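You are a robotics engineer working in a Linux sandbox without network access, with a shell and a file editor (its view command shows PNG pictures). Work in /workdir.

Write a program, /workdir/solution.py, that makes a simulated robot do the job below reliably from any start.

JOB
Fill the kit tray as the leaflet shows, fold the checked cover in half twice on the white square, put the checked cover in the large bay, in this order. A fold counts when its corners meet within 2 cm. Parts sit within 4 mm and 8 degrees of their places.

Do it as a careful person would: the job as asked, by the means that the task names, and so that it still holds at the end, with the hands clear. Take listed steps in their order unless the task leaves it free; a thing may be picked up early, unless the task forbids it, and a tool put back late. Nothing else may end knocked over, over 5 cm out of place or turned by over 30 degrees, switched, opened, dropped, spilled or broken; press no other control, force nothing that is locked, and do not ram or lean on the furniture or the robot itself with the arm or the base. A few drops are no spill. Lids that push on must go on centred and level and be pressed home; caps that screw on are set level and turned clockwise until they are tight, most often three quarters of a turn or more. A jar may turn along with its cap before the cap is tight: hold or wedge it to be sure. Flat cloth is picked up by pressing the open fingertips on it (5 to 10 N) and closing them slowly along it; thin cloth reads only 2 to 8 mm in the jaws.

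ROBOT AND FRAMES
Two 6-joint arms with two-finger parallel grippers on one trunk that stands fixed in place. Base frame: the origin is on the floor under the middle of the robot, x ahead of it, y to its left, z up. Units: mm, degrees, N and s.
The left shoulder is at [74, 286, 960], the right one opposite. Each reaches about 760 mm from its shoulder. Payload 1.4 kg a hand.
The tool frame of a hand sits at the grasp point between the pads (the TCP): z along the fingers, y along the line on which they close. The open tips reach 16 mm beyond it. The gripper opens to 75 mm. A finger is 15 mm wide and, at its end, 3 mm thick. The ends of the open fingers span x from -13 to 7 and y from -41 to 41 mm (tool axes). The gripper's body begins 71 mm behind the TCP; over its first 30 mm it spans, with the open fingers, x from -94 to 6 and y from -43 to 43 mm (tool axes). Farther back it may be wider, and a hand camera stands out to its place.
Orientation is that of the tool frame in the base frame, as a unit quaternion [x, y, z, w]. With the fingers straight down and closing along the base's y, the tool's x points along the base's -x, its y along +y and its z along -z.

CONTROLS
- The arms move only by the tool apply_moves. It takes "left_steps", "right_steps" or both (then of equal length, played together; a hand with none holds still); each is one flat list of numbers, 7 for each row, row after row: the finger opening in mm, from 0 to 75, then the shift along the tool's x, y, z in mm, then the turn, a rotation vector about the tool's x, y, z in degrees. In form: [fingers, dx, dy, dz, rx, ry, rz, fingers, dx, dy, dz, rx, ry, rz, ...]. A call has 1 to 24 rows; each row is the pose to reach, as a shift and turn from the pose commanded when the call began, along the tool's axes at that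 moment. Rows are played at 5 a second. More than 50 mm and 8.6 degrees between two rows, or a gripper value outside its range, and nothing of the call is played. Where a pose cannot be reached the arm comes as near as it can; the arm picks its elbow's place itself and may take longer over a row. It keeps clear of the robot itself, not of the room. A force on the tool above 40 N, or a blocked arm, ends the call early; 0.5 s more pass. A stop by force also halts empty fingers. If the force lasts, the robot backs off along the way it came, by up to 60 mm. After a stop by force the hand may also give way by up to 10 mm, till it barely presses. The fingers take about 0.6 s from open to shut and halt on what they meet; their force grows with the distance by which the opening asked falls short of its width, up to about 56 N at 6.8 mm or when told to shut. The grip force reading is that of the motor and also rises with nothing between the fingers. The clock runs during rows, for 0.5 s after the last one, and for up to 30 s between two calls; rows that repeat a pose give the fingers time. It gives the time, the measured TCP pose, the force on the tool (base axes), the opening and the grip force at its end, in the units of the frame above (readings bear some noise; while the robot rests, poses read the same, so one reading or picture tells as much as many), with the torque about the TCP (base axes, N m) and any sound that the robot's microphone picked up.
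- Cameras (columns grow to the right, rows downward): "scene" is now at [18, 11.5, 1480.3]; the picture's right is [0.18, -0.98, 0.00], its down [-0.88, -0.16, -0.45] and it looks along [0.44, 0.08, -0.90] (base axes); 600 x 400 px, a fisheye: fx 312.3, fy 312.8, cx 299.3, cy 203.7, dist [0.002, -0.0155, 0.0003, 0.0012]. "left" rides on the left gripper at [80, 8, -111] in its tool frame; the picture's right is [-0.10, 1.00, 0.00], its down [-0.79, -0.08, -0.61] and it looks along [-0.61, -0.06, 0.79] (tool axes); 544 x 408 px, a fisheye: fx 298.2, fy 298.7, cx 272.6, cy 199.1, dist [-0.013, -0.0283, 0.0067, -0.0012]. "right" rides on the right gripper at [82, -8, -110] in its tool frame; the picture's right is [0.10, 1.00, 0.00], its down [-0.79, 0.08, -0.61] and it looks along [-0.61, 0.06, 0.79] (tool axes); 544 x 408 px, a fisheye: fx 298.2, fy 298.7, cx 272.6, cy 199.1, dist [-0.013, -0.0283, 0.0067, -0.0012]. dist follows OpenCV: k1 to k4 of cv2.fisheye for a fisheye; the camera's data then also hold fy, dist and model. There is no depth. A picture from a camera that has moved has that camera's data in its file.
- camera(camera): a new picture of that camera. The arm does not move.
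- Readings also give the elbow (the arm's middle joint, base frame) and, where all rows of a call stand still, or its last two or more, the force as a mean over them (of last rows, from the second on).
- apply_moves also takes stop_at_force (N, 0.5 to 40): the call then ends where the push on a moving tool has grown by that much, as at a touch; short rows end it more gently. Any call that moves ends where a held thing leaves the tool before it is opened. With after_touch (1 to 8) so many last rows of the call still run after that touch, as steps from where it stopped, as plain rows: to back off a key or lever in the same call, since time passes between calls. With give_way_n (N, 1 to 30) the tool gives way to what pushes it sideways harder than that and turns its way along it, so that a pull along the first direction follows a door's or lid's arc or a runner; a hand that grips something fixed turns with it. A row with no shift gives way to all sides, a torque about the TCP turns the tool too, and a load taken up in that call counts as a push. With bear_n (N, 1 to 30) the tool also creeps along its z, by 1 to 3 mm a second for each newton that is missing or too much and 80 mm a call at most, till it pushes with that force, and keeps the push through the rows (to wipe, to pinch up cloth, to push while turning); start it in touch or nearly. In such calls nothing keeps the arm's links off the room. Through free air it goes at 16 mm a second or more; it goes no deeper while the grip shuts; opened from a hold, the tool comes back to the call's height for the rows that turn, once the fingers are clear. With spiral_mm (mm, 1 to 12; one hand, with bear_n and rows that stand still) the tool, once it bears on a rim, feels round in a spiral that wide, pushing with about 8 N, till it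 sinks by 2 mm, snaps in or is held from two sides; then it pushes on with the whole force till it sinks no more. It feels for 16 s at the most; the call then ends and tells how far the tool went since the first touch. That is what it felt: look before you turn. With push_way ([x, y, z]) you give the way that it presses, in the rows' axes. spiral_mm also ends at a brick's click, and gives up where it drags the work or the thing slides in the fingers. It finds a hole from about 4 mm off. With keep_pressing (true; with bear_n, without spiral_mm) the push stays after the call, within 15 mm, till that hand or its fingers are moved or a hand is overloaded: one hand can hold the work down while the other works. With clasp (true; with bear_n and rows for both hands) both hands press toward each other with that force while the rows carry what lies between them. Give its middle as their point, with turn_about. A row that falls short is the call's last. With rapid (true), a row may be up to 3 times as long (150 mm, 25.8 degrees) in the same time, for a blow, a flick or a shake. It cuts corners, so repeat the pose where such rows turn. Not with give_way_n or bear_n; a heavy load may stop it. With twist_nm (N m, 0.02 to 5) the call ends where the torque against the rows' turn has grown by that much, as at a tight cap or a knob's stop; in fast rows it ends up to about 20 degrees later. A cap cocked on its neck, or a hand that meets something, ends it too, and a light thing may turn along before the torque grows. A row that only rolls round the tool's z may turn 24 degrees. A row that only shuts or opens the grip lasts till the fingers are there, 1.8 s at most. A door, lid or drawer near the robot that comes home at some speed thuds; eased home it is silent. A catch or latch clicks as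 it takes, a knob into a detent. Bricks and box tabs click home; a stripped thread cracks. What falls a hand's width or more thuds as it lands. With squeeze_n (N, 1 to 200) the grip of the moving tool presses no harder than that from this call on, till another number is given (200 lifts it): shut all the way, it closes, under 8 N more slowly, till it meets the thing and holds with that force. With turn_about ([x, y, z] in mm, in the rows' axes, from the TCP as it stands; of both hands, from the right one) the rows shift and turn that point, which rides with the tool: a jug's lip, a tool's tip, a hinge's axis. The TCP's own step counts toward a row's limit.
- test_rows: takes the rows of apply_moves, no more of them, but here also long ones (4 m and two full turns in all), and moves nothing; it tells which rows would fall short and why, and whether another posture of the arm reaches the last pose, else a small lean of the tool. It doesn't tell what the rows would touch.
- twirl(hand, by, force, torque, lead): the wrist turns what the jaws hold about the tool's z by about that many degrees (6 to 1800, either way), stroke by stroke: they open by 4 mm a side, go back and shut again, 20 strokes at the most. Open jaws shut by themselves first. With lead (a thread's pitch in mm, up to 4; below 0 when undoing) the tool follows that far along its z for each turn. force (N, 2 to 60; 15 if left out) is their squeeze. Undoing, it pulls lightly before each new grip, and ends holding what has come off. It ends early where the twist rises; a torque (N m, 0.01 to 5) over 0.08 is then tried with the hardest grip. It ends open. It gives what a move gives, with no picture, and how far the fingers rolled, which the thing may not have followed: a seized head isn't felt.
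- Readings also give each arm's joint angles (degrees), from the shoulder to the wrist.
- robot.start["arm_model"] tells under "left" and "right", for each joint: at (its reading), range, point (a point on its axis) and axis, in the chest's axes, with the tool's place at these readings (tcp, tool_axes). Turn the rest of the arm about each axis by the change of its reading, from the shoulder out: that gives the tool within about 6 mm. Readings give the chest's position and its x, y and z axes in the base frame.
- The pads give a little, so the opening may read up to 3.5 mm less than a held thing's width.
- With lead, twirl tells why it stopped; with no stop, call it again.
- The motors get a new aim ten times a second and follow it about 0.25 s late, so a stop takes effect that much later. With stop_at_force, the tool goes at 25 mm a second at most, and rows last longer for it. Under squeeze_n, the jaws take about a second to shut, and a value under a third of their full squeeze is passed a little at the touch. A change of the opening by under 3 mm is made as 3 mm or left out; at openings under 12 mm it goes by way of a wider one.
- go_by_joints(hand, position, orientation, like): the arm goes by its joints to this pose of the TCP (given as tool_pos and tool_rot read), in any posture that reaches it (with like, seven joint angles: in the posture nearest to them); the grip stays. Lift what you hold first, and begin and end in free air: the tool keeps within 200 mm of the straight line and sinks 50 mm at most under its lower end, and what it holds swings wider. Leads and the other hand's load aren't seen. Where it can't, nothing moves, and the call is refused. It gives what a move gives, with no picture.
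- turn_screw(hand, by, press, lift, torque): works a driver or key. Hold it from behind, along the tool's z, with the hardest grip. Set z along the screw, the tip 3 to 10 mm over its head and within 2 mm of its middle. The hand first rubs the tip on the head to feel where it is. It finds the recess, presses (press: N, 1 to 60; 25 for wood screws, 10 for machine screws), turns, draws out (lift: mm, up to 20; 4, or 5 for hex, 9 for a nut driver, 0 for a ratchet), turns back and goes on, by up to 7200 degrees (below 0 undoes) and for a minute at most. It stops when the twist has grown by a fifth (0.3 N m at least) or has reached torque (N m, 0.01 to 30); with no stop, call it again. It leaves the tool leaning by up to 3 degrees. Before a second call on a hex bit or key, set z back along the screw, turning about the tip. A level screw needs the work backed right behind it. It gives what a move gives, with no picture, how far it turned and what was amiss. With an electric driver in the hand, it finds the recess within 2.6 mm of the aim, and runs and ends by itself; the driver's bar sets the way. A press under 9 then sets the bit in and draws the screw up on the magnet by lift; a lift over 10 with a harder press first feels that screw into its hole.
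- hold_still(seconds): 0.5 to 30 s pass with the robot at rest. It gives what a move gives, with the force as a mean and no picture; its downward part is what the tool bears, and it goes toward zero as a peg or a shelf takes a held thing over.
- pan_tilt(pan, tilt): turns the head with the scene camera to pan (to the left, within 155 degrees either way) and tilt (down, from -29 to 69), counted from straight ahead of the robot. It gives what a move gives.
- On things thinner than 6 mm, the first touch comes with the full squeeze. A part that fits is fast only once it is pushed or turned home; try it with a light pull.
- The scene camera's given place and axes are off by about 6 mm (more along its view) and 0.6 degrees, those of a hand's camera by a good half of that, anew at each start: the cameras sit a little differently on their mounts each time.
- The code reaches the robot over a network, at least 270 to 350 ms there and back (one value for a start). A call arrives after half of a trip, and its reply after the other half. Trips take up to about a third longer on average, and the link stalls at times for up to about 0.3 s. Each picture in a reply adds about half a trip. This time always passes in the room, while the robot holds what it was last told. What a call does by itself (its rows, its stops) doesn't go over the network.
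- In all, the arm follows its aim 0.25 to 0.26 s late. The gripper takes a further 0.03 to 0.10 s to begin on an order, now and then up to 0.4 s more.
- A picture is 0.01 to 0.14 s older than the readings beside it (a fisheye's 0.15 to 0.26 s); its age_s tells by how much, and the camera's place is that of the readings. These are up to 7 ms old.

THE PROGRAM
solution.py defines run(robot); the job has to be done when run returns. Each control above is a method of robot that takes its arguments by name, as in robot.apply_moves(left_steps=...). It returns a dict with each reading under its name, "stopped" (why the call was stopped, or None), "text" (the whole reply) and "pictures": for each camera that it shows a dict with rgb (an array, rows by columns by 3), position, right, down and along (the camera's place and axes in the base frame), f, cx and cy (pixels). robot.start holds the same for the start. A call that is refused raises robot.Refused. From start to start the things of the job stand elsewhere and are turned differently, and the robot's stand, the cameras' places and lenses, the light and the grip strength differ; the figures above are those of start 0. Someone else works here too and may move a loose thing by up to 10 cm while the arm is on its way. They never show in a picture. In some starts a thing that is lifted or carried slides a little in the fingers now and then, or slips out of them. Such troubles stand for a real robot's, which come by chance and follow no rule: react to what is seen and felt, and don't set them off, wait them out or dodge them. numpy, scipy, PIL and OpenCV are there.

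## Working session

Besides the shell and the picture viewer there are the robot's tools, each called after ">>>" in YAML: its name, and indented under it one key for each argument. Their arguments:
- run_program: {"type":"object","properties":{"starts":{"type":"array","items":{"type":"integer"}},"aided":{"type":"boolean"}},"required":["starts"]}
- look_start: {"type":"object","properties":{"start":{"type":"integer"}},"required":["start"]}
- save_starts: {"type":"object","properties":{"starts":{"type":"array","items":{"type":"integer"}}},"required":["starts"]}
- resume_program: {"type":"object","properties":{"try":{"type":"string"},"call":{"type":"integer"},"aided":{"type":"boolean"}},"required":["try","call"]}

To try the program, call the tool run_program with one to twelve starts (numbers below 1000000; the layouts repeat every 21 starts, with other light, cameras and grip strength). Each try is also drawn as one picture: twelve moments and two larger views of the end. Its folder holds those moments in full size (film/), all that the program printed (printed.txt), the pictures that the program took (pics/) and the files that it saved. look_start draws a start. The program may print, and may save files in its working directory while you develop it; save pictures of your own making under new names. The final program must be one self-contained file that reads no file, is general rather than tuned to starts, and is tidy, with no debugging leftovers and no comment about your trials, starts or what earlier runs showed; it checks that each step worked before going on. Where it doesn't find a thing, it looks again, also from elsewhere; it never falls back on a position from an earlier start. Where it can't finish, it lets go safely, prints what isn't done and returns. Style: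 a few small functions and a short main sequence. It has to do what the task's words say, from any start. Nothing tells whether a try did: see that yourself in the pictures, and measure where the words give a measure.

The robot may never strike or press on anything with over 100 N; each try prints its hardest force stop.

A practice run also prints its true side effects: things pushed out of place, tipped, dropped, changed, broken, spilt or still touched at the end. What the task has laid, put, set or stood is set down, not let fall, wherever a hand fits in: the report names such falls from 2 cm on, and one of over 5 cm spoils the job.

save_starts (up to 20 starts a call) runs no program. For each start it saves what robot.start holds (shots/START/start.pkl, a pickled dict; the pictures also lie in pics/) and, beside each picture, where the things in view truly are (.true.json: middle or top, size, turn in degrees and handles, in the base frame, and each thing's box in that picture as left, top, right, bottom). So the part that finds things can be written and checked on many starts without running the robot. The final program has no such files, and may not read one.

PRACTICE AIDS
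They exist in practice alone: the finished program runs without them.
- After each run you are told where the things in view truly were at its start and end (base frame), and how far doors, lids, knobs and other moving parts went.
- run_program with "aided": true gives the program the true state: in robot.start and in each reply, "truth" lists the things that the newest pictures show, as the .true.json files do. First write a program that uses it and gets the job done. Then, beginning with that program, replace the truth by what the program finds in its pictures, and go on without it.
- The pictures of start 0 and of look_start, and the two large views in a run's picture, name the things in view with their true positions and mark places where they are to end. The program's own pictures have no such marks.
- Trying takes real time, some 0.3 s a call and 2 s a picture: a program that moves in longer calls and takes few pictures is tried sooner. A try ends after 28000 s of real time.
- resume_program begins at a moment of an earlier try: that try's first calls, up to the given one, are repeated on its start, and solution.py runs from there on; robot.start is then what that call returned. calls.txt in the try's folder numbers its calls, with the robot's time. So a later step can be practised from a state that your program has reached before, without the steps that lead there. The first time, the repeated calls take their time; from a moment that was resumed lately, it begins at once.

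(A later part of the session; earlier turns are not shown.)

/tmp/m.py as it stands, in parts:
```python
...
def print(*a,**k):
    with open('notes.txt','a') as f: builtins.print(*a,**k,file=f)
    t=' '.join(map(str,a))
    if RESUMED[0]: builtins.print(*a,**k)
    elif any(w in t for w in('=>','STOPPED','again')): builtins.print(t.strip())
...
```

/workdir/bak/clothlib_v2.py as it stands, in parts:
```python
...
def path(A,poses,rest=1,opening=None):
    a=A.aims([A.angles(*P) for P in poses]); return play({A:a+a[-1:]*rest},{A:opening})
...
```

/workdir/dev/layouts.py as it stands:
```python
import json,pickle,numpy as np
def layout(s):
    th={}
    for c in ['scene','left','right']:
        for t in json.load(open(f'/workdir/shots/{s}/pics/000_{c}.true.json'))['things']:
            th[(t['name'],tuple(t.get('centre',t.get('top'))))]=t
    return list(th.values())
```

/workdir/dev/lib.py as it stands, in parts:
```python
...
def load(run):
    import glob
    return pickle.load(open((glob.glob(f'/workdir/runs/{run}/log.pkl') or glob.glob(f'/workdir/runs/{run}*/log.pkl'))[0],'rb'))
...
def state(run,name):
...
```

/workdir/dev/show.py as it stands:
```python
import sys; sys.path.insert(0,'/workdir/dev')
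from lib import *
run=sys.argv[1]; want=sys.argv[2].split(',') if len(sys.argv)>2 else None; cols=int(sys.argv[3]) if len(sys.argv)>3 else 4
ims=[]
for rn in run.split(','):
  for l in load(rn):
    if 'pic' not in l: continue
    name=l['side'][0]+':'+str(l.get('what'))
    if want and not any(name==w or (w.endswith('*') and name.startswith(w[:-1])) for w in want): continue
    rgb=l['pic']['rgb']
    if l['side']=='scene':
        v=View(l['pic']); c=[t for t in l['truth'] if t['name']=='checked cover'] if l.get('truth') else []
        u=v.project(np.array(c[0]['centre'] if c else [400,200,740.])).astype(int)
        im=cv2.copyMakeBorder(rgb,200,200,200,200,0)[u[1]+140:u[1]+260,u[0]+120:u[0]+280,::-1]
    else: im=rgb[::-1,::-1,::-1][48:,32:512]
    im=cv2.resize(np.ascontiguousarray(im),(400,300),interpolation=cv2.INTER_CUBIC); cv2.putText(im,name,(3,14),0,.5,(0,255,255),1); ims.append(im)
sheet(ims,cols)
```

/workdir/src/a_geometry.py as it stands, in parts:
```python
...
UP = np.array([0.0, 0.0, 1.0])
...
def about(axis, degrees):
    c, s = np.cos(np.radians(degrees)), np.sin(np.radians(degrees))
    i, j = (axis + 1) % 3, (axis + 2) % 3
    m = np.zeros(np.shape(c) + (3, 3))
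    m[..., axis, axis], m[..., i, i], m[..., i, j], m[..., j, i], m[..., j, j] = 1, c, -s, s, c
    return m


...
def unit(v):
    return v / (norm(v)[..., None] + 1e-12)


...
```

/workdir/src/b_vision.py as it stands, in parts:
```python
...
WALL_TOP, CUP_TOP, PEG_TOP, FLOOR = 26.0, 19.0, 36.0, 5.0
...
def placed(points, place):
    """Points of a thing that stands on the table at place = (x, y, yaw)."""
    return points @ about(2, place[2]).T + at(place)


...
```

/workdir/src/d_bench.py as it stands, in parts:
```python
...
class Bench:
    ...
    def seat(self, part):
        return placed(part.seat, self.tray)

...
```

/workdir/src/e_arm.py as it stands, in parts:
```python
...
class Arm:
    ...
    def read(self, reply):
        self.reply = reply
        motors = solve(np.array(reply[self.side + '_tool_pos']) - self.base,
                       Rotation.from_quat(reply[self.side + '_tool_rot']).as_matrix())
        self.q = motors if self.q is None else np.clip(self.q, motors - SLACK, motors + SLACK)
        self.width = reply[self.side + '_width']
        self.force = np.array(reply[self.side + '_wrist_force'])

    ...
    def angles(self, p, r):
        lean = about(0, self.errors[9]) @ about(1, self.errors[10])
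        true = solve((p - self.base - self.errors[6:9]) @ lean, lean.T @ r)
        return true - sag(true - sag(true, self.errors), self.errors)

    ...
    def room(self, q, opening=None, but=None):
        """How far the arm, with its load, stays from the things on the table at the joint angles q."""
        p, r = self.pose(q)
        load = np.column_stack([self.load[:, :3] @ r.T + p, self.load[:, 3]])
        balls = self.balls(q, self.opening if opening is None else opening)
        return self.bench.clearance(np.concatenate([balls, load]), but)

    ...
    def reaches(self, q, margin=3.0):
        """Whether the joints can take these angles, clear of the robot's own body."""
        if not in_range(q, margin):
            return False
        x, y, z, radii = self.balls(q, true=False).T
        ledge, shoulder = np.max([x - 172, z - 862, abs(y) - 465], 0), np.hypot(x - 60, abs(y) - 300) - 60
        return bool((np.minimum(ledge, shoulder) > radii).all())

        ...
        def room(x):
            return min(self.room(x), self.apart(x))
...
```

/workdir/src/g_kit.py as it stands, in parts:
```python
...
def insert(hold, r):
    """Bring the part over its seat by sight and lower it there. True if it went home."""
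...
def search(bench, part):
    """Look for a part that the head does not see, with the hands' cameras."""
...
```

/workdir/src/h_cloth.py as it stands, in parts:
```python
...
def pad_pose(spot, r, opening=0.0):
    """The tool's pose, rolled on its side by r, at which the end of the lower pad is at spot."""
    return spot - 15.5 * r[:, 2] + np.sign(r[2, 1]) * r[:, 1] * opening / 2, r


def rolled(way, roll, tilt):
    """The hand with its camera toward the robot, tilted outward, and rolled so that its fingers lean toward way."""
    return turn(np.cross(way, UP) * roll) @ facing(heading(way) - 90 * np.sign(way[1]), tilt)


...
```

```bash
cd /workdir; python3 - <<'E'
import glob,re
for d in sorted(glob.glob('runs/150_*')+glob.glob('runs/153_*')):
    n=open(d+'/notes.txt').read(); m=re.search(r'cover 1 .*?(\[\[.*?\]\]).*?strip@(\d+)',n)
    if not m: continue
    C=[l.split() for l in open(d+'/calls.txt') if l[0].isdigit()]; k=int(m.group(2))
    s=''.join('c' if c[3]=='camera' else 'm' for c in C[:k])
    mm=list(re.finditer('cc(m+)cc',s[k-40:]))
    allm=list(re.finditer('(?=cc(m+)cc)',s[k-40:]))
    x=allm[1]; i=k-40+x.start()+1
    print(d[5:],m.group(1),[round(float(b[1])-float(a[1]),1) for a,b in zip(C[i:],C[i+1:i+1+len(x.group(1))])])
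E
head -c 600 runs/153_start35/calls.txt; ls runs/153_start35 | head -20
```

```text
150_start1 [[3, 4], [-5, 3]] [2.1, 1.5, 1.5, 1.5, 2.1]
150_start2 [[6, 3], [-6, 1]] [2.1, 1.4, 1.5, 1.4, 2.1]
150_start20 [[4, 14], [19, 12]] [2.0, 1.5, 1.4, 1.4, 2.0]
150_start8 [[3, 8], [2, 8]] [2.1, 1.5, 1.5, 1.5, 2.1]
150_start9 [[4, 4], [-3, 3]] [2.1, 1.4, 1.4, 1.4, 1.5, 2.0]
153_start24 [[1, 17], [18, 17]] [2.3, 1.4, 1.4, 1.4, 2.1]
153_start25 [[3, 12], [12, 11]] [2.1, 1.5, 1.5, 1.5, 1.5, 2.1]
153_start26 [[2, 5], [-5, 5]] [1.8, 1.4, 1.4, 1.4, 1.3, 2.0]
153_start27 [[4, 3], [-4, 2]] [2.0, 1.4, 1.4, 1.4, 1.4, 2.3]
153_start28 [[2, 15], [17, 14]] [2.1, 1.5, 1.6, 1.6, 1.5, 2.0]
153_start31 [[2, 3], [-5, 3]] [2.0, 1.5, 1.5, 1.6, 1.5, 2.1]
153_start33 [[6, 4], [-3, 3]] [2.2, 1.4, 1.4, 1.5, 1.4, 2.0]
153_start34 [[4, 8], [4, 6]] [2.1, 1.5, 1.5, 2.1]
153_start35 [[4, 12], [9, 11]] [2.1, 1.4, 1.5, 2.0]
153_start36 [[4, 15], [17, 14]] [2.0, 1.4, 1.5, 1.4, 1.4, 2.0]
153_start37 [[-3, 5], [-4, 5]] [2.1, 1.5, 1.5, 1.5, 1.5, 2.0]
1 1.0 s go_by_joints
2 2.0 s go_by_joints
3 7.7 s apply_moves
4 8.8 s apply_moves
5 11.4 s apply_moves
6 13.0 s pan_tilt
7 14.8 s hold_still
8 15.2 s camera
9 21.9 s apply_moves
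10 23.4 s apply_moves
11 23.8 s camera
12 27.1 s apply_moves
13 27.5 s camera
14 31.6 s apply_moves
15 31.9 s camera
16 35.8 s apply_moves
17 36.1 s camera
18 39.8 s apply_moves
19 40.1 s camera
20 43.4 s apply_moves
21 43.7 s camera
22 47.4 s apply_moves
23 47.7 s camera
24 54.5 s apply_moves
25 58.9 s apply_moves
26 59.3 s camera
27 63.3 s apply_moves
28 63.6 s camera
29 71.7 s apply_moves
30 73.5 s apply_moves
31 73calls.txt
film
film.png
log.pkl
notes.txt
pics
printed.txt
solution.py
state_filled.pkl
state_folded.pkl
state_pincushion.pkl
state_ready.pkl
state_strip.pkl
```

```bash
cd /workdir; python3 - <<'E'
import glob,re,sys
sys.path.insert(0,'dev')
from lib import *
for d in sorted(glob.glob('runs/150_*')+glob.glob('runs/153_*')):
    n=open(d+'/notes.txt').read(); m=re.search(r'cover 1 .*?(\[\[.*?\]\]).*?strip@(\d+)',n)
    if not m: continue
    C=[l.split() for l in open(d+'/calls.txt') if l[0].isdigit()]; k=int(m.group(2))
    s=''.join('c' if c[3]=='camera' else 'm' for c in C[:k])
    x=list(re.finditer('(?=cc(m+)cc)',s[k-40:]))[2]; i=k-40+x.start()+1
    L=load(d[5:]+'/'); K=[np.array([t for t in [l for l in L if l.get('what')==w][-1]['truth'] if t['name']=='checked cover'][0]['own_corners']) for w in('pressed1','shut1')]
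    ax=unit(K[0][2]+K[0][3]-K[0][0]-K[0][1]); dd=(K[1]-K[0])@ax
    print(d[5:].ljust(12),m.group(1).ljust(20),[round(float(b[1])-float(a[1]),1) for a,b in zip(C[i:],C[i+1:i+1+len(x.group(1))])],'R',np.round([dd[1],-dd[2]]),'L',np.round([dd[0],-dd[3]]))
E
```

```text
150_start1   [[3, 4], [-5, 3]]    [10.5] R [18. 18.] L [18. 21.]
150_start2   [[6, 3], [-6, 1]]    [8.9] R [22. 16.] L [17. 22.]
150_start20  [[4, 14], [19, 12]]  [4.7, 1.4] R [19. 49.] L [15. 19.]
150_start8   [[3, 8], [2, 8]]     [8.8] R [43. 39.] L [15. 20.]
150_start9   [[4, 4], [-3, 3]]    [5.2, 1.5] R [18. 18.] L [20. 21.]
153_start24  [[1, 17], [18, 17]]  [9.6] R [22. 37.] L [18. 20.]
153_start25  [[3, 12], [12, 11]]  [9.8] R [20. 33.] L [17. 17.]
153_start26  [[2, 5], [-5, 5]]    [9.0] R [19. 25.] L [16. 22.]
153_start27  [[4, 3], [-4, 2]]    [8.8] R [19. 18.] L [22. 20.]
153_start28  [[2, 15], [17, 14]]  [9.0] R [23. 40.] L [16. 22.]
153_start31  [[2, 3], [-5, 3]]    [5.0] R [20. 17.] L [19. 18.]
153_start33  [[6, 4], [-3, 3]]    [5.8, 1.4] R [20. 16.] L [15. 24.]
153_start34  [[4, 8], [4, 6]]     [9.9] R [22. 42.] L [28. 21.]
153_start35  [[4, 12], [9, 11]]   [11.4] R [23. 39.] L [20. 15.]
153_start36  [[4, 15], [17, 14]]  [8.8] R [21. 41.] L [16. 21.]
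153_start37  [[-3, 5], [-4, 5]]   [8.9] R [18. 18.] L [16. 21.]
```

```bash
cd /workdir; cat > dev/s11.py <<'E'
import glob,re,sys
sys.path.insert(0,'dev')
from lib import *
for d in sorted(sum([glob.glob(f'runs/{a}_*') for a in sys.argv[1:]],[])):
    L=load(d[5:]+'/'); o=''
    for w in ('peek3','on3','shut3','laid3'):
        ls=[l for l in L if l.get('what')==w]
        if not ls: continue
        l=ls[-1]; c=[t for t in l['truth'] if t['name']=='checked cover']
        if not c: continue
        p,r=l['pose']; tip=p+15.5*r[:,2]; k=np.array(c[0]['own_corners'])
        if w=='peek3': o+=' mouth-k2 %s'%((l['kw']['mouth']-k[2]).round()[:2])
        else: o+=' %s k2-tip %s q %s'%(w,(k[2]-tip).round(),l['qs'][1].round().astype(int) if w=='shut3' else '')
    print(d[9:],o)
E
python3 dev/s11.py 153; python3 dev/show.py 153_start26/,153_start31/,153_start33/,153_start37/ 'r:hang3,r:laid3,s:end' 6
```

```text
start24  mouth-k2 [-73.  27.] on3 k2-tip [ 49. -53.  -8.] q  shut3 k2-tip [ 47. -38.  15.] q [ 46  63  84 -22  41 -64] laid3 k2-tip [ 36. -36.  30.] q 
start25  mouth-k2 [-94.  19.] on3 k2-tip [ 59. -52. -30.] q  shut3 k2-tip [ 62. -35.  -2.] q [ 47  72  65  -8  39 -70] laid3 k2-tip [ 58. -46.   9.] q 
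start26  mouth-k2 [-96.  11.] on3 k2-tip [ 74. -39. -25.] q  shut3 k2-tip [ 71. -24.  -3.] q [ 38  56 100 -24  47 -49] laid3 k2-tip [ 64. -33.  13.] q 
start27  mouth-k2 [-107.  -14.] on3 k2-tip [ 74. -14. -35.] q  shut3 k2-tip [ 76.  -0. -13.] q [ 42  59  97 -24  37 -67] laid3 k2-tip [ 73. -13.  -6.] q 
start28  mouth-k2 [-69.  -2.] on3 k2-tip [ 46. -26. -16.] q  shut3 k2-tip [ 57. -12.  14.] q [ 42  88  29  30  54 -41] laid3 k2-tip [ 48. -25.  21.] q 
start31  mouth-k2 [-101.    7.] on3 k2-tip [ 68. -40. -32.] q  shut3 k2-tip [ 72. -24.  -6.] q [ 47  65  84 -18  35 -65] laid3 k2-tip [ 63. -24.  -0.] q 
start33  mouth-k2 [-124.   -2.] on3 k2-tip [ 94. -31. -35.] q  shut3 k2-tip [ 93. -16. -11.] q [ 48  75  57  -6  38 -60] laid3 k2-tip [ 82. -38.  -8.] q 
start34  mouth-k2 [-89.  19.] on3 k2-tip [ 52. -48. -33.] q  shut3 k2-tip [ 53. -32.  -6.] q [ 39  54 107 -32  41 -60] laid3 k2-tip [ 45. -37.   5.] q 
start35  mouth-k2 [-102.   24.] on3 k2-tip [ 66. -54. -28.] q  shut3 k2-tip [ 67. -39.  -3.] q [ 47  62  90 -29  34 -65] laid3 k2-tip [ 59. -39.   9.] q 
start36  mouth-k2 [-91.  15.] on3 k2-tip [ 57. -44. -27.] q  shut3 k2-tip [ 57. -30.  -1.] q [ 46  64  84 -20  39 -66] laid3 k2-tip [ 50. -34.  12.] q 
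start37  mouth-k2 [-95.  23.] on3 k2-tip [ 64. -55. -23.] q  shut3 k2-tip [ 63. -40.   0.] q [ 42  58  98 -26  40 -58] laid3 k2-tip [ 50. -53.  12.] q 
start39 
```

View /workdir/m.png

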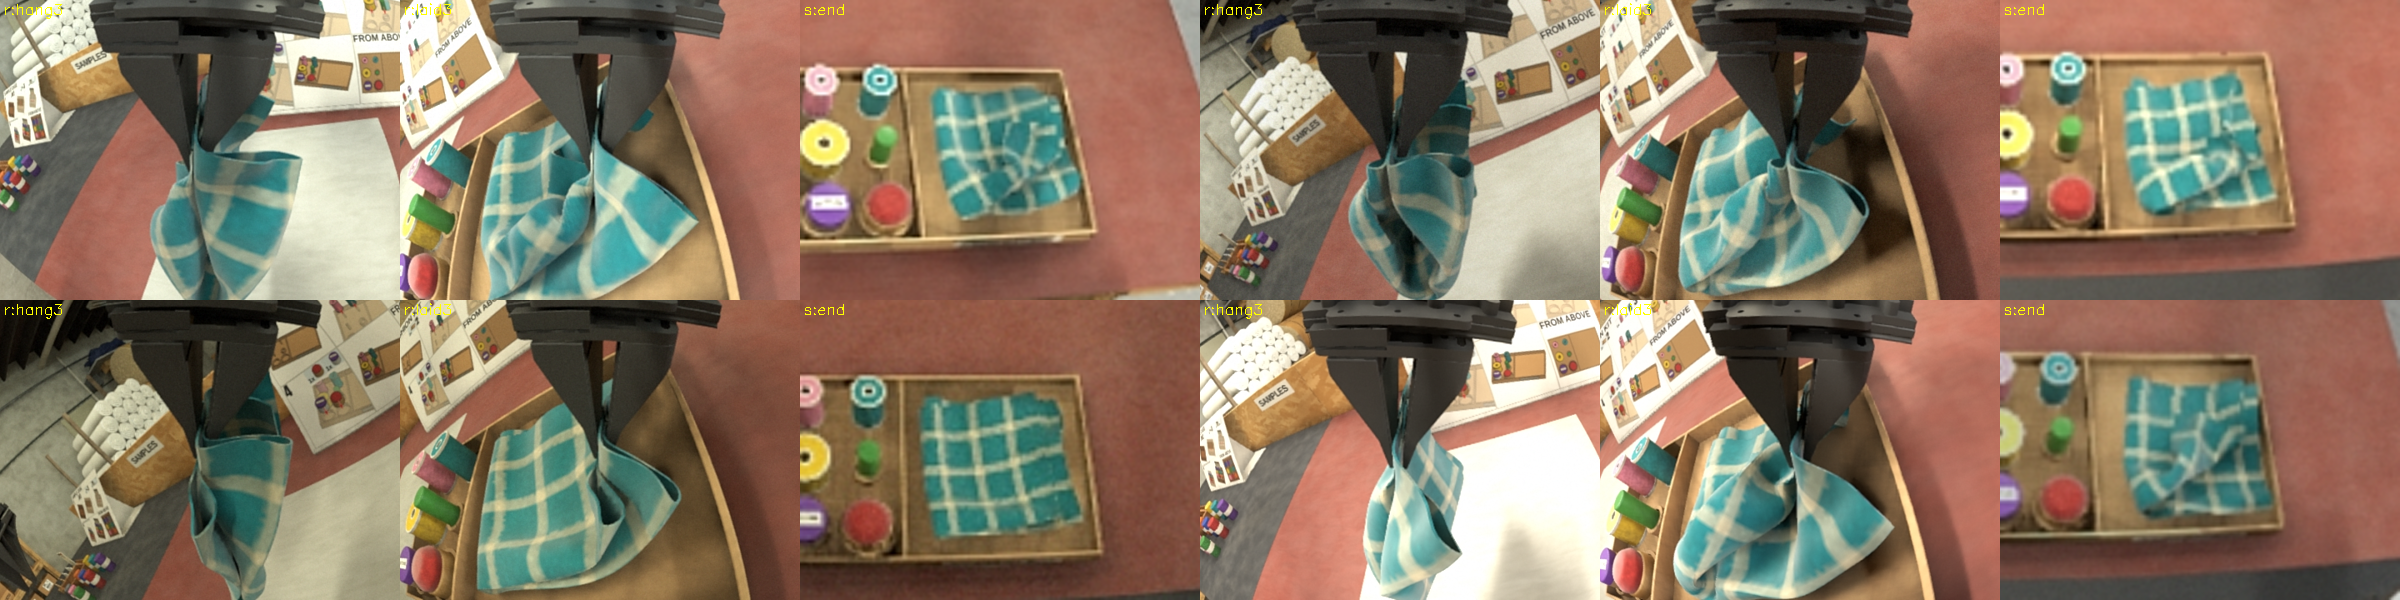

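```bash
cd /workdir; cat > dev/s12.py <<'E'
import sys; sys.path.insert(0,'dev')
from lib import *
b=state('153_start25','folded'); A=b.arms[1]; A.errors=A.errors*0; A.opening=0.
way,out=np.array([0,1.,0]),np.array([1.,0,0]); d=about(2,40)@way
for sq in ((385,140),(385,190),(385,240),(385,290),(435,140),(435,190),(485,290),(335,240)):
    b.square=np.array([*sq,0.]); b.tray=b.square+[-60,-365,0]; b.leaflet=b.square+[330,-90,0]
    for p in b.parts: p.foot=b.seat(p)
    G=placed(np.array([46,-65-54,FLOOR]),b.tray); o=[]
    for tilt in (40,30,20,10):
        qs=[A.angles(*pad_pose(G+a*d+h*UP,rolled(d,0,tilt))) for a,h in((180,245),(165,190),(110,130))]
        o.append('%d:%s %s'%(tilt,''.join('-+'[A.reaches(q)] for q in qs),qs[1].round().astype(int) if tilt in(40,20) else ''))
    print(sq,*o)
E
python3 dev/s12.py
```

```text
(385, 140) 40:--- [ 12 -41 144  40  18  23] 30:---  20:--- [ 20 -21 128  54   7  19] 10:--- 
(385, 190) 40:--- [ 29 -37 143  34   7   8] 30:---  20:--- [ 32 -16 125  51   3   7] 10:--- 
(385, 240) 40:--- [ 42 -29 140  29  -2  -2] 30:---  20:--- [ 42  -9 120  49  -1  -2] 10:--- 
(385, 290) 40:--- [ 52 -19 134  25  -8  -9] 30:---  20:--- [ 49  -1 113  49  -3  -9] 10:+++ 
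(435, 140) 40:--- [  9 -27 138  33  20  25] 30:---  20:--- [ 16 -10 120  51   8  23] 10:--+ 
(435, 190) 40:--- [ 22 -24 137  28  11  14] 30:---  20:--- [ 26  -6 117  49   5  13] 10:--+ 
(485, 290) 40:--- [ 37  -2 121  21   2   3] 30:-++  20:+++ [37 15 95 51  1  3] 10:+++ 
(335, 240) 40:--- [ 55 -38 143  35  -9 -11] 30:---  20:--- [ 51 -17 126  52  -4 -10] 10:--- 
```

```bash
cd /workdir; cat > dev/s12.py <<'E'
import sys; sys.path.insert(0,'dev')
from lib import *
b=state('153_start25','folded'); A=b.arms[1]; A.errors=A.errors*0; A.opening=0.
way=np.array([0,-1.,0]); d=about(2,-40)@way
for sq in ((385,140),(385,190),(385,240),(385,290),(435,140),(435,190),(485,290),(335,240)):
    b.square=np.array([*sq,0.]); b.tray=b.square+[-60,-365,0]; b.leaflet=b.square+[330,-90,0]
    for p in b.parts: p.foot=b.seat(p)
    G=placed(np.array([46,-65+50,FLOOR]),b.tray); o=[]
    for tilt in (40,30,20):
        qs=[A.angles(*pad_pose(G+a*d+h*UP,rolled(d,0,tilt))) for a,h in((180,245),(165,190),(110,130),(60,80))]
        o.append('%d:%s %s'%(tilt,''.join('-+'[A.reaches(q)] for q in qs),qs[1].round().astype(int) if tilt in(40,) else ''))
    for roll in (25,35):
        q=A.angles(*pad_pose(G+14*UP,rolled(way,roll,0))); o.append('| %s %s %.0f'%('-+'[A.reaches(q)],q.round().astype(int),A.room(q,20.)))
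    print(sq,*o)
E
python3 dev/s12.py; python3 - <<'E'
import sys; sys.path.insert(0,'/workdir/dev')
from layouts import layout
import collections
print(collections.Counter(tuple([t for t in layout(s) if t['name']=='white square'][0]['top'][:2]) for s in range(20)))
E
```

```text
(385, 140) 40:---- [ -5 -41 144  42 -21 -28] 30:----  20:----  | + [ 21  42 101  47 -23 -23] 9 | + [ 25  48  95  54 -31 -29] -3
(385, 190) 40:---- [ 15 -37 141  50 -32 -47] 30:----  20:----  | + [ 28  46  93  53 -22 -30] 9 | + [ 31  53  85  62 -29 -36] -3
(385, 240) 40:---+ [ 32 -28 136  57 -38 -67] 30:---+  20:---+  | + [ 34  52  82  60 -21 -36] 9 | + [ 37  60  72  71 -27 -42] -3
(385, 290) 40:---+ [ 44 -17 129  63 -40 -82] 30:---+  20:---+  | + [ 39  59  68  69 -19 -42] 9 | - [ 42  69  54  83 -25 -47] -3
(435, 140) 40:---- [ -4 -27 138  35 -22 -29] 30:---+  20:---+  | + [ 19  50  85  53 -24 -20] 9 | + [ 22  56  78  60 -32 -26] -3
(435, 190) 40:---+ [ 11 -25 136  41 -30 -43] 30:---+  20:---+  | + [ 25  55  76  60 -23 -27] 9 | + [ 28  62  67  69 -30 -33] -3
(485, 290) 40:--++ [ 30  -2 118  48 -37 -64] 30:--++  20:--++  | - [ 32  86  14  94 -21 -35] 10 | - [ 35  88  14 100 -28 -40] 4
(335, 240) 40:---- [ 44 -35 139  71 -40 -82] 30:----  20:----  | + [ 38  45  96  55 -19 -41] 9 | + [ 41  52  87  65 -26 -47] -3
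Counter({(385.0, 240.0): 7, (435.0, 140.0): 3, (435.0, 190.0): 2, (385.0, 290.0): 2, (385.0, 140.0): 2, (385.0, 190.0): 2, (485.0, 290.0): 1, (335.0, 240.0): 1})
```

```bash
cd /workdir; ls; ls src exp dev; wc -l src/*; cat src/h_cloth.py
```

```text
__pycache__
bak
dev
exp
m.png
m1.png
m2.png
pics
runs
shots
solution.py
src
start0
tools_show.py
dev:
base0.py
build.sh
cam0.py
cloth.sh
f2.py
f3.py
fing.pkl
firsts.pkl
fit0.py
fits12.pkl
full.sh
kin.py
kin_probe.py
kshow.py
layouts.py
lib.py
looks.py
mont.py
mouth.py
mouth2.py
mouth3.py
mouth4.py
p1.py
p2.py
p3.py
p4.py
p5.py
plot.py
s1.py
s10.py
s11.py
s12.py
s2.py
s3.py
s4.py
s5.py
s6.py
s7.py
s8.py
s9.py
show.py
t1.py
t10.py
t11.py
t12.py
t13.py
t14.py
t15.py
t16.py
t17.py
t2.py
t20.py
t21.py
t22.py
t23.py
t24.py
t25.py
t26.py
t27.py
t28.py
t29.py
t3.py
t30.py
t31.py
t32.py
t33.py
t34.py
t35.py
t4.py
t40.py
t41.py
t5.py
t50.py
t51.py
t52.py
t53.py
t54.py
t55.py
t56.py
t57.py
t58.py
t59.py
t6.py
t60.py
t61.py
t7.py
t70.py
t71.py
t72.py
t73.py
t74.py
t75.py
t76.py
t77.py
t78.py
t79.py
t8.py
t80.py
t9.py
trayviews.pkl
trayviews2.pkl
x.sh

exp:
cloth1.py
cloth2.py
cloth3.py
cloth4.py
cloth5.py
clothlib.py
collect.py
common.py
full.py
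g1.py
g2.py
g3.py
g4.py
g5.py
g6.py
g7.py
g8.py
g9.py
h1.py
h1lib.py
h2.py
k1.py
k2.py
k3.py
k4.py
k5.py
k6.py
k7.py
k8.py
k9.py
kitlib.py
m1.py
m2.py
m3.py
p1.py
p2.py
p3.py
pinch.py
probe.py

src:
a_geometry.py
b_vision.py
c_cover.py
c_parts.py
d_bench.py
e_arm.py
f_calibrate.py
g_kit.py
h_cloth.py
z_main.py
  111 src/a_geometry.py
  322 src/b_vision.py
   68 src/c_cover.py
  142 src/c_parts.py
  115 src/d_bench.py
  252 src/e_arm.py
   57 src/f_calibrate.py
  284 src/g_kit.py
  379 src/h_cloth.py
  105 src/z_main.py
 1835 total


# ---------------------------------------------------------------- moves on cloth

def tip_pose(spot, r):
    """The tool's pose, turned by r, at which the lowest part of the shut fingertips is at spot."""
    return spot - np.clip(-40 * r[..., 2:, 0], -7, 7) * r[..., 0] - 15.5 * r[..., 2], r


def pad_pose(spot, r, opening=0.0):
    """The tool's pose, rolled on its side by r, at which the end of the lower pad is at spot."""
    return spot - 15.5 * r[:, 2] + np.sign(r[2, 1]) * r[:, 1] * opening / 2, r


def rolled(way, roll, tilt):
    """The hand with its camera toward the robot, tilted outward, and rolled so that its fingers lean toward way."""
    return turn(np.cross(way, UP) * roll) @ facing(heading(way) - 90 * np.sign(way[1]), tilt)


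def leaning(arm, p, r):
    """The joint angles for the pose, leant outward about the fingertips no more than the arm's reach needs."""
    way = heading(p - arm.base)
    rs = about(2, way) @ about(1, -np.arange(0, 56, 2)) @ about(2, -way) @ r
    qs = arm.angles(p + 15.5 * (r - rs)[..., 2], rs)
    return qs[in_range(qs, 4).argmax()]


def between(keys, step):
    """Rows at most step apart on the straight lines through the keys."""
    keys = np.array(keys, float)
    return [row for a, b in zip(keys, keys[1:]) for row in np.linspace(a, b, int(norm(b - a) / step) + 2)[1:]]


def trace(arm, poses, opening=None, rest=1):
    arm.follow([leaning(arm, *pose) for pose in poses], opening, rest, learn=False)


def carry(poses, step, rest=2):
    """Take the hands, in step with each other, in straight lines to their poses."""
    count = max(len(arm.line(*pose, step)) for arm, pose in poses.items())
    aims = {arm: arm.aims([arm.angles(*x) for x in arm.line(*pose, count=count)]) for arm, pose in poses.items()}
    play({arm: rows + rows[-1:] * rest for arm, rows in aims.items()}, {})


def hover(cover, poses, opening):
    """Bring the open hands over their poses, and see that the cover is still there."""
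    for arm, (p, r) in list(poses.items())[::-1]:
        arm.travel(leaning(arm, p + 55 * UP, r), opening=opening)
    if cover.moved(arm.bench.look(park=False)):
        raise Trouble('the cover has been moved')


def press(poses, force):
    """Come down from the hover and press the fingertips on the cloth. Gives the aims that keep them pressed."""
    carry({arm: (p + 14 * UP, r) for arm, (p, r) in poses.items()}, 15)
    aims = {}
    for arm, (p, r) in poses.items():
        arm.settle(p + 7 * UP, r, 1.5, 2)
        path = [arm.angles(p + height * UP, r) for height in (3, 1, 0)]
        rows = arm.aims(path)
        aims[arm] = rows + [rows[-1] + share * strain(path[-1], -force * UP) for share in (0.5, 1, 1)]
    play(aims, {})
    return {arm: rows[-1] for arm, rows in aims.items()}


def close_slowly(aims, width=0.0):
    """Close the fingers to width while the arms keep their aims; cloth that gives makes the robot stop on the way."""
    for _ in range(4):
        start = max(min(arm.width, arm.opening) for arm in aims)
        widths = np.maximum(width, np.arange(start - 4, min(start, width) - 12, -4))
        if not play({arm: [aim] * len(widths) for arm, aim in aims.items()}, dict.fromkeys(aims, widths))['stopped']:
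            break


def holding(arms):
    return all(0.8 < arm.width < 12 for arm in arms)


def let_go(arms):
    """Open the upright fingers by and by and draw them up out of the cloth."""
    poses = {arm: arm.pose() for arm in arms}
    play({arm: arm.aims([leaning(arm, p + height * UP, r) for height in (0, 0, 1, 5, 20, 45, 85, 85)])
          for arm, (p, r) in poses.items()}, {arm: [arm.width + gap for gap in (4, 10, 18, 22)] for arm in arms})


def gather(arm, p, r, toward, opening, amount, force, shove=0.0):
    """Press the open fingertips on all layers, and draw the one toward the other so that a low tent rises between."""
    press({arm: (p, r)}, force)
    q = arm.angles(p, r)
    moving = arm.angles(p + 20 * toward, r) - q
    extra = arm.friction(q, np.where(abs(moving) > 0.5, np.sign(moving), arm.way)) + strain(q, shove * toward - force * UP)
    for _ in range(3):
        shut = np.minimum(min(amount, opening), np.arange(opening - min(arm.width, opening) + 4, amount + 12, 4))
        if not play({arm: [arm.angles(p + toward * s / 2, r) + extra for s in shut]}, {arm: opening - shut})['stopped']:
            break
    stands, axes = arm.pose()
    return toward * (toward @ (stands + 15.5 * axes[:, 2] - p - 15.5 * r[:, 2]))


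def slide_under(arm, mouth, way, r, opening, depth):
    """Slide the lower finger along the table into the tent's mouth."""
    def pose(ahead, height):
        return pad_pose(mouth + ahead * way + height * UP, r, opening)
    trace(arm, [pose(-30, height) for height in (38, 26, 14)])
    arm.settle(*pose(-22, 6), 1.5, 3)
    trace(arm, [pose(-22, height) for height in (2, -2, -6)], rest=2)
    level = (arm.pose()[0] - pose(-22, 0)[0])[2]
    trace(arm, [pose(ahead, level - 1.5) for ahead in np.arange(-18, depth + 4, 4)], rest=2)


def shut_on(arm, spot, r):
    """Shut the rolled hand so that the upper finger comes down on the lower one, which rises to spot."""
    widths = np.linspace(arm.opening, 0, 9)[1:]
    aims = arm.aims([arm.angles(*pad_pose(spot - 10 * UP * width / arm.opening, r, width)) for width in widths])
    play({arm: aims}, {arm: widths})
    close_slowly({arm: aims[-1]})
    return holding([arm])


def slide_out(arm, way, reach):
    """Open the rolled hand and draw its lower finger out from under the cloth, toward way by reach at most."""
    p, r = arm.pose()
    steps = [(0, 0, 6), (0, -2, 12), (0, -3, 18), (.1, -3, 22), (.3, -2, 22), (.55, 1, 22), (.8, 9, 22), (1, 35, 22),
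             (1, 80, 22)]
    trace(arm, [pad_pose(p + 15.5 * r[:, 2] + share * reach * way + height * UP, r, width - 2)
                for share, height, width in steps], [width for *_, width in steps])


# ---------------------------------------------------------------- the first fold

def holds(arm, spots, ridges):
    """Ways to pinch up a ridge at the first spot and take it through the others: cost, poses and joint angles.

    The hand leans outward no more than the arm's reach needs; at the first spot its jaws are level and square."""
    skew, flip = np.array(list(product(range(-24, 25, 12), (0, 180)))).T[..., None, None]
    spots, leans, aloft = np.array(spots)[:, None], np.arange(0, 53, 4), np.arange(len(spots))[:, None] > 0
    yaw = np.array(ridges)[:, None] + flip + skew * aloft
    way = np.where(aloft, heading(spots - arm.base), yaw)
    p, r = tip_pose(spots, about(2, way) @ about(1, -leans) @ about(2, -way) @ facing(yaw))
    qs = arm.angles(p + 4 * UP, r)
    usable = in_range(qs, 4) & (aloft | (qs[..., 2] > 36))
    found = []
    for k in np.flatnonzero(usable.any(2).all(1)):
        least = k, np.arange(len(spots)), usable[k].argmax(1)
        slant = leans[least[2]]
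        if abs(np.diff(qs[least], axis=0)).max() < 120 and all(arm.reaches(q) and arm.room(q, 40.0) > 1 for q in qs[least]):
            found.append(((skew[k].item() / 12) ** 2 + (slant[0] / 25) ** 2 + (slant.max() / 40) ** 2,
                          list(zip(p[least], r[least])), [arm.balls(q) for q in qs[least]]))
    return found


def plan_first_fold(bench, grips):
    """The cost and the poses by which both hands take the cover up across its middle and trail it down double."""
    ridge, span, plans = heading(grips[0] - grips[1]), norm(grips[0] - grips[1]), [(np.inf, None)]
    for x, aside in product((365, 385, 345, 325, 305), (20, -10)):
        if x < bench.square[0] - 105 or x + 175 > bench.leaflet[0] + LEAFLET[0, 0]:
            continue
        options = []
        for arm, grip, side in zip(bench.arms, grips, (1, -1)):
            end = at([x - 68, bench.square[1] + aside + side * span / 2])
            run = [end + [ahead, 0, height] for ahead, height in ((232, 166), (180, 135), (128, 105), (0, 6))]
            options.append(holds(arm, [grip, grip + 168 * UP, *run], [ridge] * 2 + [90] * 4))
        plans += [(a[0] + b[0] + abs(x - 365) / 60 + (aside < 0) * 0.3, dict(zip(bench.arms, (a[1], b[1]))))
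                  for a, b in product(*options) if all(gap_between(*pair) > 22 for pair in zip(a[2], b[2]))]
    return min(plans, key=lambda plan: plan[0])


def side_grips(cover):
    """Where to pinch the flat cover: just inside the middles of its left and right edge."""
    a, b, c, d = max((np.roll(cover.corners, k, 0) for k in range(4)), key=lambda k: (k[1] - k[0])[0])
    left = unit(c + d - a - b)
    return [cover.crossing(middle - 40 * out, out) - P.inset1 * out for middle, out in (((c + d) / 2, left), ((a + b) / 2, -left))]


def drag_nearer(bench, cover):
    """Draw the flat cover by its near right corner toward the right arm."""
    arm, corner = bench.arms[1], min(cover.corners, key=lambda corner: corner[0] + corner[1])
    shift = at([255, bench.square[1] - 155]) - corner
    spot = corner + 40 * unit(cover.middle - corner)
    p, r = upright(arm, spot, unit(spot - arm.base))
    hover(cover, {arm: (p, r)}, 0.0)
    press({arm: (p, r)}, 5.0)
    path = [arm.angles(spot, r) for spot in between([p, p + shift], 6)]
    play({arm: [aim + strain(q, -5 * UP + 2 * unit(shift)) for aim, q in zip(arm.aims(path), path)]}, {})
    NOTE('dragged', arm)
    trace(arm, [(arm.pose()[0] + height * UP, r) for height in (0, 3, 8, 20, 45, 80)])


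def fold_first(cover, plan):
    grip, lifted, start, *run = [dict(zip(plan, poses)) for poses in zip(*plan.values())]
    hover(cover, grip, P.open1)
    NOTE('hover1', list(plan)[0], grip=list(grip.values()))
    grip = {arm: (p + cover.offset(arm.look(), p + 15.5 * r[:, 2]) @ r[:, 1] * r[:, 1], r) for arm, (p, r) in grip.items()}
    NOTE('offset', None, d=[grip[arm][0] - plan[arm][0][0] for arm in plan])
    aims = press(grip, P.force1)
    NOTE('pressed1', list(plan)[0], grip=list(grip.values()))
    close_slowly(aims)
    held = holding(plan)
    NOTE('shut1', list(plan)[0], w=[arm.width for arm in plan])
    if held:
        carry({arm: (p + 30 * UP, r) for arm, (p, r) in grip.items()}, 10)
        NOTE('raised1', list(plan)[0])
        held = holding(plan)
    if held:
        carry(lifted, 13, rest=3)
        NOTE('lifted1', list(plan)[0])
        carry(start, 25, rest=5)
        NOTE('run1', list(plan)[0])
        for poses in run:
            carry(poses, 12, rest=2 * (poses is run[-1]))
            NOTE('run1', list(plan)[0])
    else:
        carry({arm: (p + 5 * UP, r) for arm, (p, r) in grip.items()}, 10)
    let_go(plan)
    NOTE('run1', list(plan)[0])


# ---------------------------------------------------------------- the second fold and the way to the bay

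DEPTH = 18.0  # how far in from its end the folded cover is gripped


def far_side(cover):
    """The folded cover's far left and far right corner, where its edges lie open, and the way out to that side."""
    near, far = (sorted(pair, key=lambda corner: -corner[1])
                 for pair in cover.corners[cover.corners[:, 0].argsort()].reshape(2, 2, 3))
    return far[0], far[1], np.cross(UP, unit(far[1] - far[0] + near[1] - near[0]))


def least_tilt(arm, keys, way):
    """The outward tilt at which the rolled hand best reaches all keys (spot, roll)."""
    def misfit(tilt):
        qs = [arm.angles(*pad_pose(spot, rolled(way, roll, tilt), 30.0)) for spot, roll in keys]
        return sum(not arm.reaches(q, margin) for q in qs for margin in (-4, 0, 3, 6))
    return min(range(0, 41, 4), key=misfit)


def sweep(arm, keys, way, tilt, step=9.0, rest=1):
    """Take the shut fingertips through the keys (spot, roll)."""
    rows = between([(*spot, roll * 2) for spot, roll in keys], step)
    trace(arm, [pad_pose(row[:3], rolled(way, row[3] / 2, tilt)) for row in rows], rest=rest)


def raise_tent(arm, cover, mouth, way, out):
    """Leave a low tent in the strip's end, that runs from mouth along way. Gives where its mouth has come to be."""
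    p, r = upright(arm, mouth + DEPTH * way + 2 * UP, way)
    hover(cover, {arm: (p, r)}, 66.0)
    aside = gather(arm, p, r, -out, 66.0, 24.0, 14.0)
    arm.move(p + aside + 9 * UP, r, rest=2)
    trace(arm, [(p + aside + height * UP, r) for height in (12, 20, 35, 55, 80)])
    return mouth + aside + P.shift2 * out


def bare(arm, origin, way, out, aheads, asides):
    """Whether the hand's camera sees no cloth on the table so far ahead of origin and so far aside."""
    view, spots = arm.look(), origin + np.outer(aheads, way) + np.outer(asides, out)[:, None]
    NOTE('bare', arm, view=view, spots=spots)
    return (sample(view.red, view.project(spots)) < -0.12).mean() < 0.12


def end_of(cover, side, inset):
    """A point on the cover's left (1) or right (-1) end, inset from its far side, the way in and the way to that side."""
    left, right, out = far_side(cover)
    way = side * np.cross(out, UP)
    return cover.crossing((left + right) / 2 - inset * out, -way), way, out


def fold_second(bench, cover):
    """Take the strip's left end by a tent, draw it clear of the tray and turn it over onto the right end."""
    arm = bench.arms[0]
    mouth, way, out = end_of(cover, 1, P.inset2)
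    end = end_of(cover, -1, P.inset2)[0]
    pull = max(0.0, bench.square[1] - 45 - end[1])
    tilt = least_tilt(arm, [(mouth - 20 * way + 5 * UP, 60), (mouth + (DEPTH - pull) * way + 15 * UP, 50),
                            (end - (DEPTH + pull) * way + 14 * UP, -50)], way)
    mouth = raise_tent(arm, cover, mouth, way, out)
    hand, grip = rolled(way, 60, tilt), mouth + DEPTH * way
    NOTE('tent2', arm, tilt=tilt, mouth=mouth)
    arm.travel(leaning(arm, *pad_pose(mouth - 30 * way + 50 * UP, hand, 40.0)), opening=40.0)
    span = (far_side(Cover(bench.look(park=False), bench.square))[0] - mouth) @ out + P.span
    slide_under(arm, mouth, way, hand, 40.0, DEPTH)
    shut_on(arm, grip + 15 * UP, hand)
    NOTE('shut2', arm)
    sweep(arm, [(grip + 15 * UP, 60), (grip + 30 * UP, 60)], way, tilt, rest=2)
    if not (holding([arm]) and bare(arm, mouth, way, out, range(2, 13, 2), range(-5, 16, 4))):
        sweep(arm, [(grip + 30 * UP, 60), (grip + 12 * UP, 60)], way, tilt)
        slide_out(arm, -way, 45)
        raise Trouble('the end of the cover is not in the hand')
    start = grip - pull * way + 30 * UP
    sweep(arm, [(grip + 30 * UP, 60), (start, 50)], way, tilt, rest=2)
    _, corner, out = far_side(Cover(bench.look(park=False), bench.square))
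    goal = corner - span * out + P.short * np.cross(UP, out) + P.land * UP
    NOTE('pulled', arm, goal=goal, start=start, span=span, corner=corner)
    keys = [(start + share * (goal - start) + height * UP + aside * out, roll) for share, height, aside, roll in P.arc]
    if NOTE('arc', arm, keys=keys, way=way, tilt=tilt): keys = keys[-1:] * 2
    sweep(arm, keys, way, tilt)
    NOTE('over', arm)
    slide_out(arm, way, 45)


def upright(arm, spot, way):
    """The fingertips on spot with the jaws level, leaning along way no more than the arm's reach needs."""
    poses = [tip_pose(spot, facing(heading(way), tilt)) for tilt in range(0, 45, 4)]
    return next((pose for pose in poses if arm.angles(*pose)[2] > 48), poses[-1])


def lift_corner(arm, cover, near, way, out, inside):
    """Pinch the cover over its creased edge at near, and lift it there so that its end becomes a ramp.

    Gives the hand's pose at the pinch."""
    opening = inside + 12
    p, r = tip_pose(near + (inside - opening / 2) * out + 1.5 * UP, facing(heading(-way), 25))
    r = turn(np.cross(out, UP) * np.degrees(P.drop / opening)) @ r
    hover(cover, {arm: (p, r)}, opening)
    aside = gather(arm, p, r, out, opening, opening + 8, P.force3, P.shove)
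    NOTE('pinch3', arm, aside=aside @ out - opening / 2)
    p = p + aside
    trace(arm, [(p + height * UP, r) for height in np.arange(4, P.lift + 1, 8)], rest=2)
    return p, r


def take_stack(bench, cover, extra):
    """The left hand lifts the stack's near right corner; the right one goes under its open end there and grips it.

    Gives where it grips, and the way in."""
    helper, arm = bench.arms
    mouth, way, out = end_of(cover, -1, 76)
    inset = P.at + extra / 2
    near = cover.crossing(cover.crossing(mouth + 40 * way - 45 * out, -way) + inset * way, -out)
    p, r = lift_corner(helper, cover, near, way, out, P.inside + extra)
    mouth = near + (p + 15.5 * r[:, 2] - near) @ out * out - inset * way

    def pose(ahead, aside, height, twist=P.twist):
        hand = rolled(way, 60 - twist / 4, 0) @ about(2, twist)
        return pad_pose(mouth + ahead * way + aside * out + height * UP, hand, P.gap3)
    arm.travel(leaning(arm, *pose(-40, 40, 65)), opening=P.gap3)
    arm.move(*pose(-40, 40, 25), rest=3)
    NOTE('peek3', arm, mouth=mouth, way=way, out=out, w=helper.width)
    grip = mouth + P.depth3 * way + P.along * out
    held = holding([helper]) and bare(arm, mouth, way, out, range(5, 31, 5), range(-5, 21, 5))
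    if held:
        arm.settle(*pose(-20, P.behind, 9), 1.5, 2)
        trace(arm, [pose(ahead, P.behind, 7) for ahead in np.arange(-16, P.depth3 + 2, 4)], rest=2)
        NOTE('in3', arm)
        carry({helper: (p - P.pull * out + P.low * UP, r), arm: pose(P.depth3, P.along, 12, 0)}, 4)
        NOTE('on3', arm)
        held = shut_on(arm, grip + P.rise3 * UP, rolled(way, 60, 0))
        held = held and bare(arm, mouth, way, out, range(10, 31, 5), range(25, 51, 5))
        NOTE('held3', arm)
        if not held:
            slide_out(arm, -way, 55)
    if not held:
        helper.move(p + 6 * UP, r, 6, rest=2, learn=False)
    let_go([helper])
    helper.park()
    if not held:
        raise Trouble('not all layers of the cover came up')
    return grip, way


def stow(bench, grip, way):
    """Lift the stack by its open end and trail it into the bay."""
    arm = bench.arms[1]
    NOTE('shut3', arm)
    sweep(arm, [(grip + ahead * way + height * UP, roll) for ahead, height, roll in
                ((0, 20, 60), (14, 45, 35), (42, 80, 15), (70, 120, 10), (70, 160, 10), (50, 215, 10))], way, 0, 12, rest=2)
    NOTE('hang3', arm)
    way, length = about(2, bench.tray[2] + P.yaw)[:, 1], 150 - P.depth3
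    bay = placed(np.array([75 - P.inset3, -65 + P.left3, FLOOR]), bench.tray)
    keys = [(bay + ahead * way + height * UP, roll) for ahead, height, roll in P.lay(length)]
    tilt = least_tilt(arm, keys[-2:], way)
    arm.follow([leaning(arm, *pose) for pose in arm.line(*pad_pose(keys[0][0], rolled(way, keys[0][1], tilt)), 25)], rest=4)
    sweep(arm, keys[:4], way, tilt)
    NOTE('mid3', arm)
    sweep(arm, keys[3:], way, tilt)
    NOTE('laid3', arm, tilt=tilt)
    p, r = arm.pose()
    steps = [(0, 0, 6), (0, 0, 12), (0, 1, 18), (6, 6, 20), (14, 16, 20), (22, 30, 20), (30, 50, 20), (35, 90, 20)]
    trace(arm, [(p - back * way + height * UP, r) for back, height, _ in steps], [width for *_, width in steps])
```

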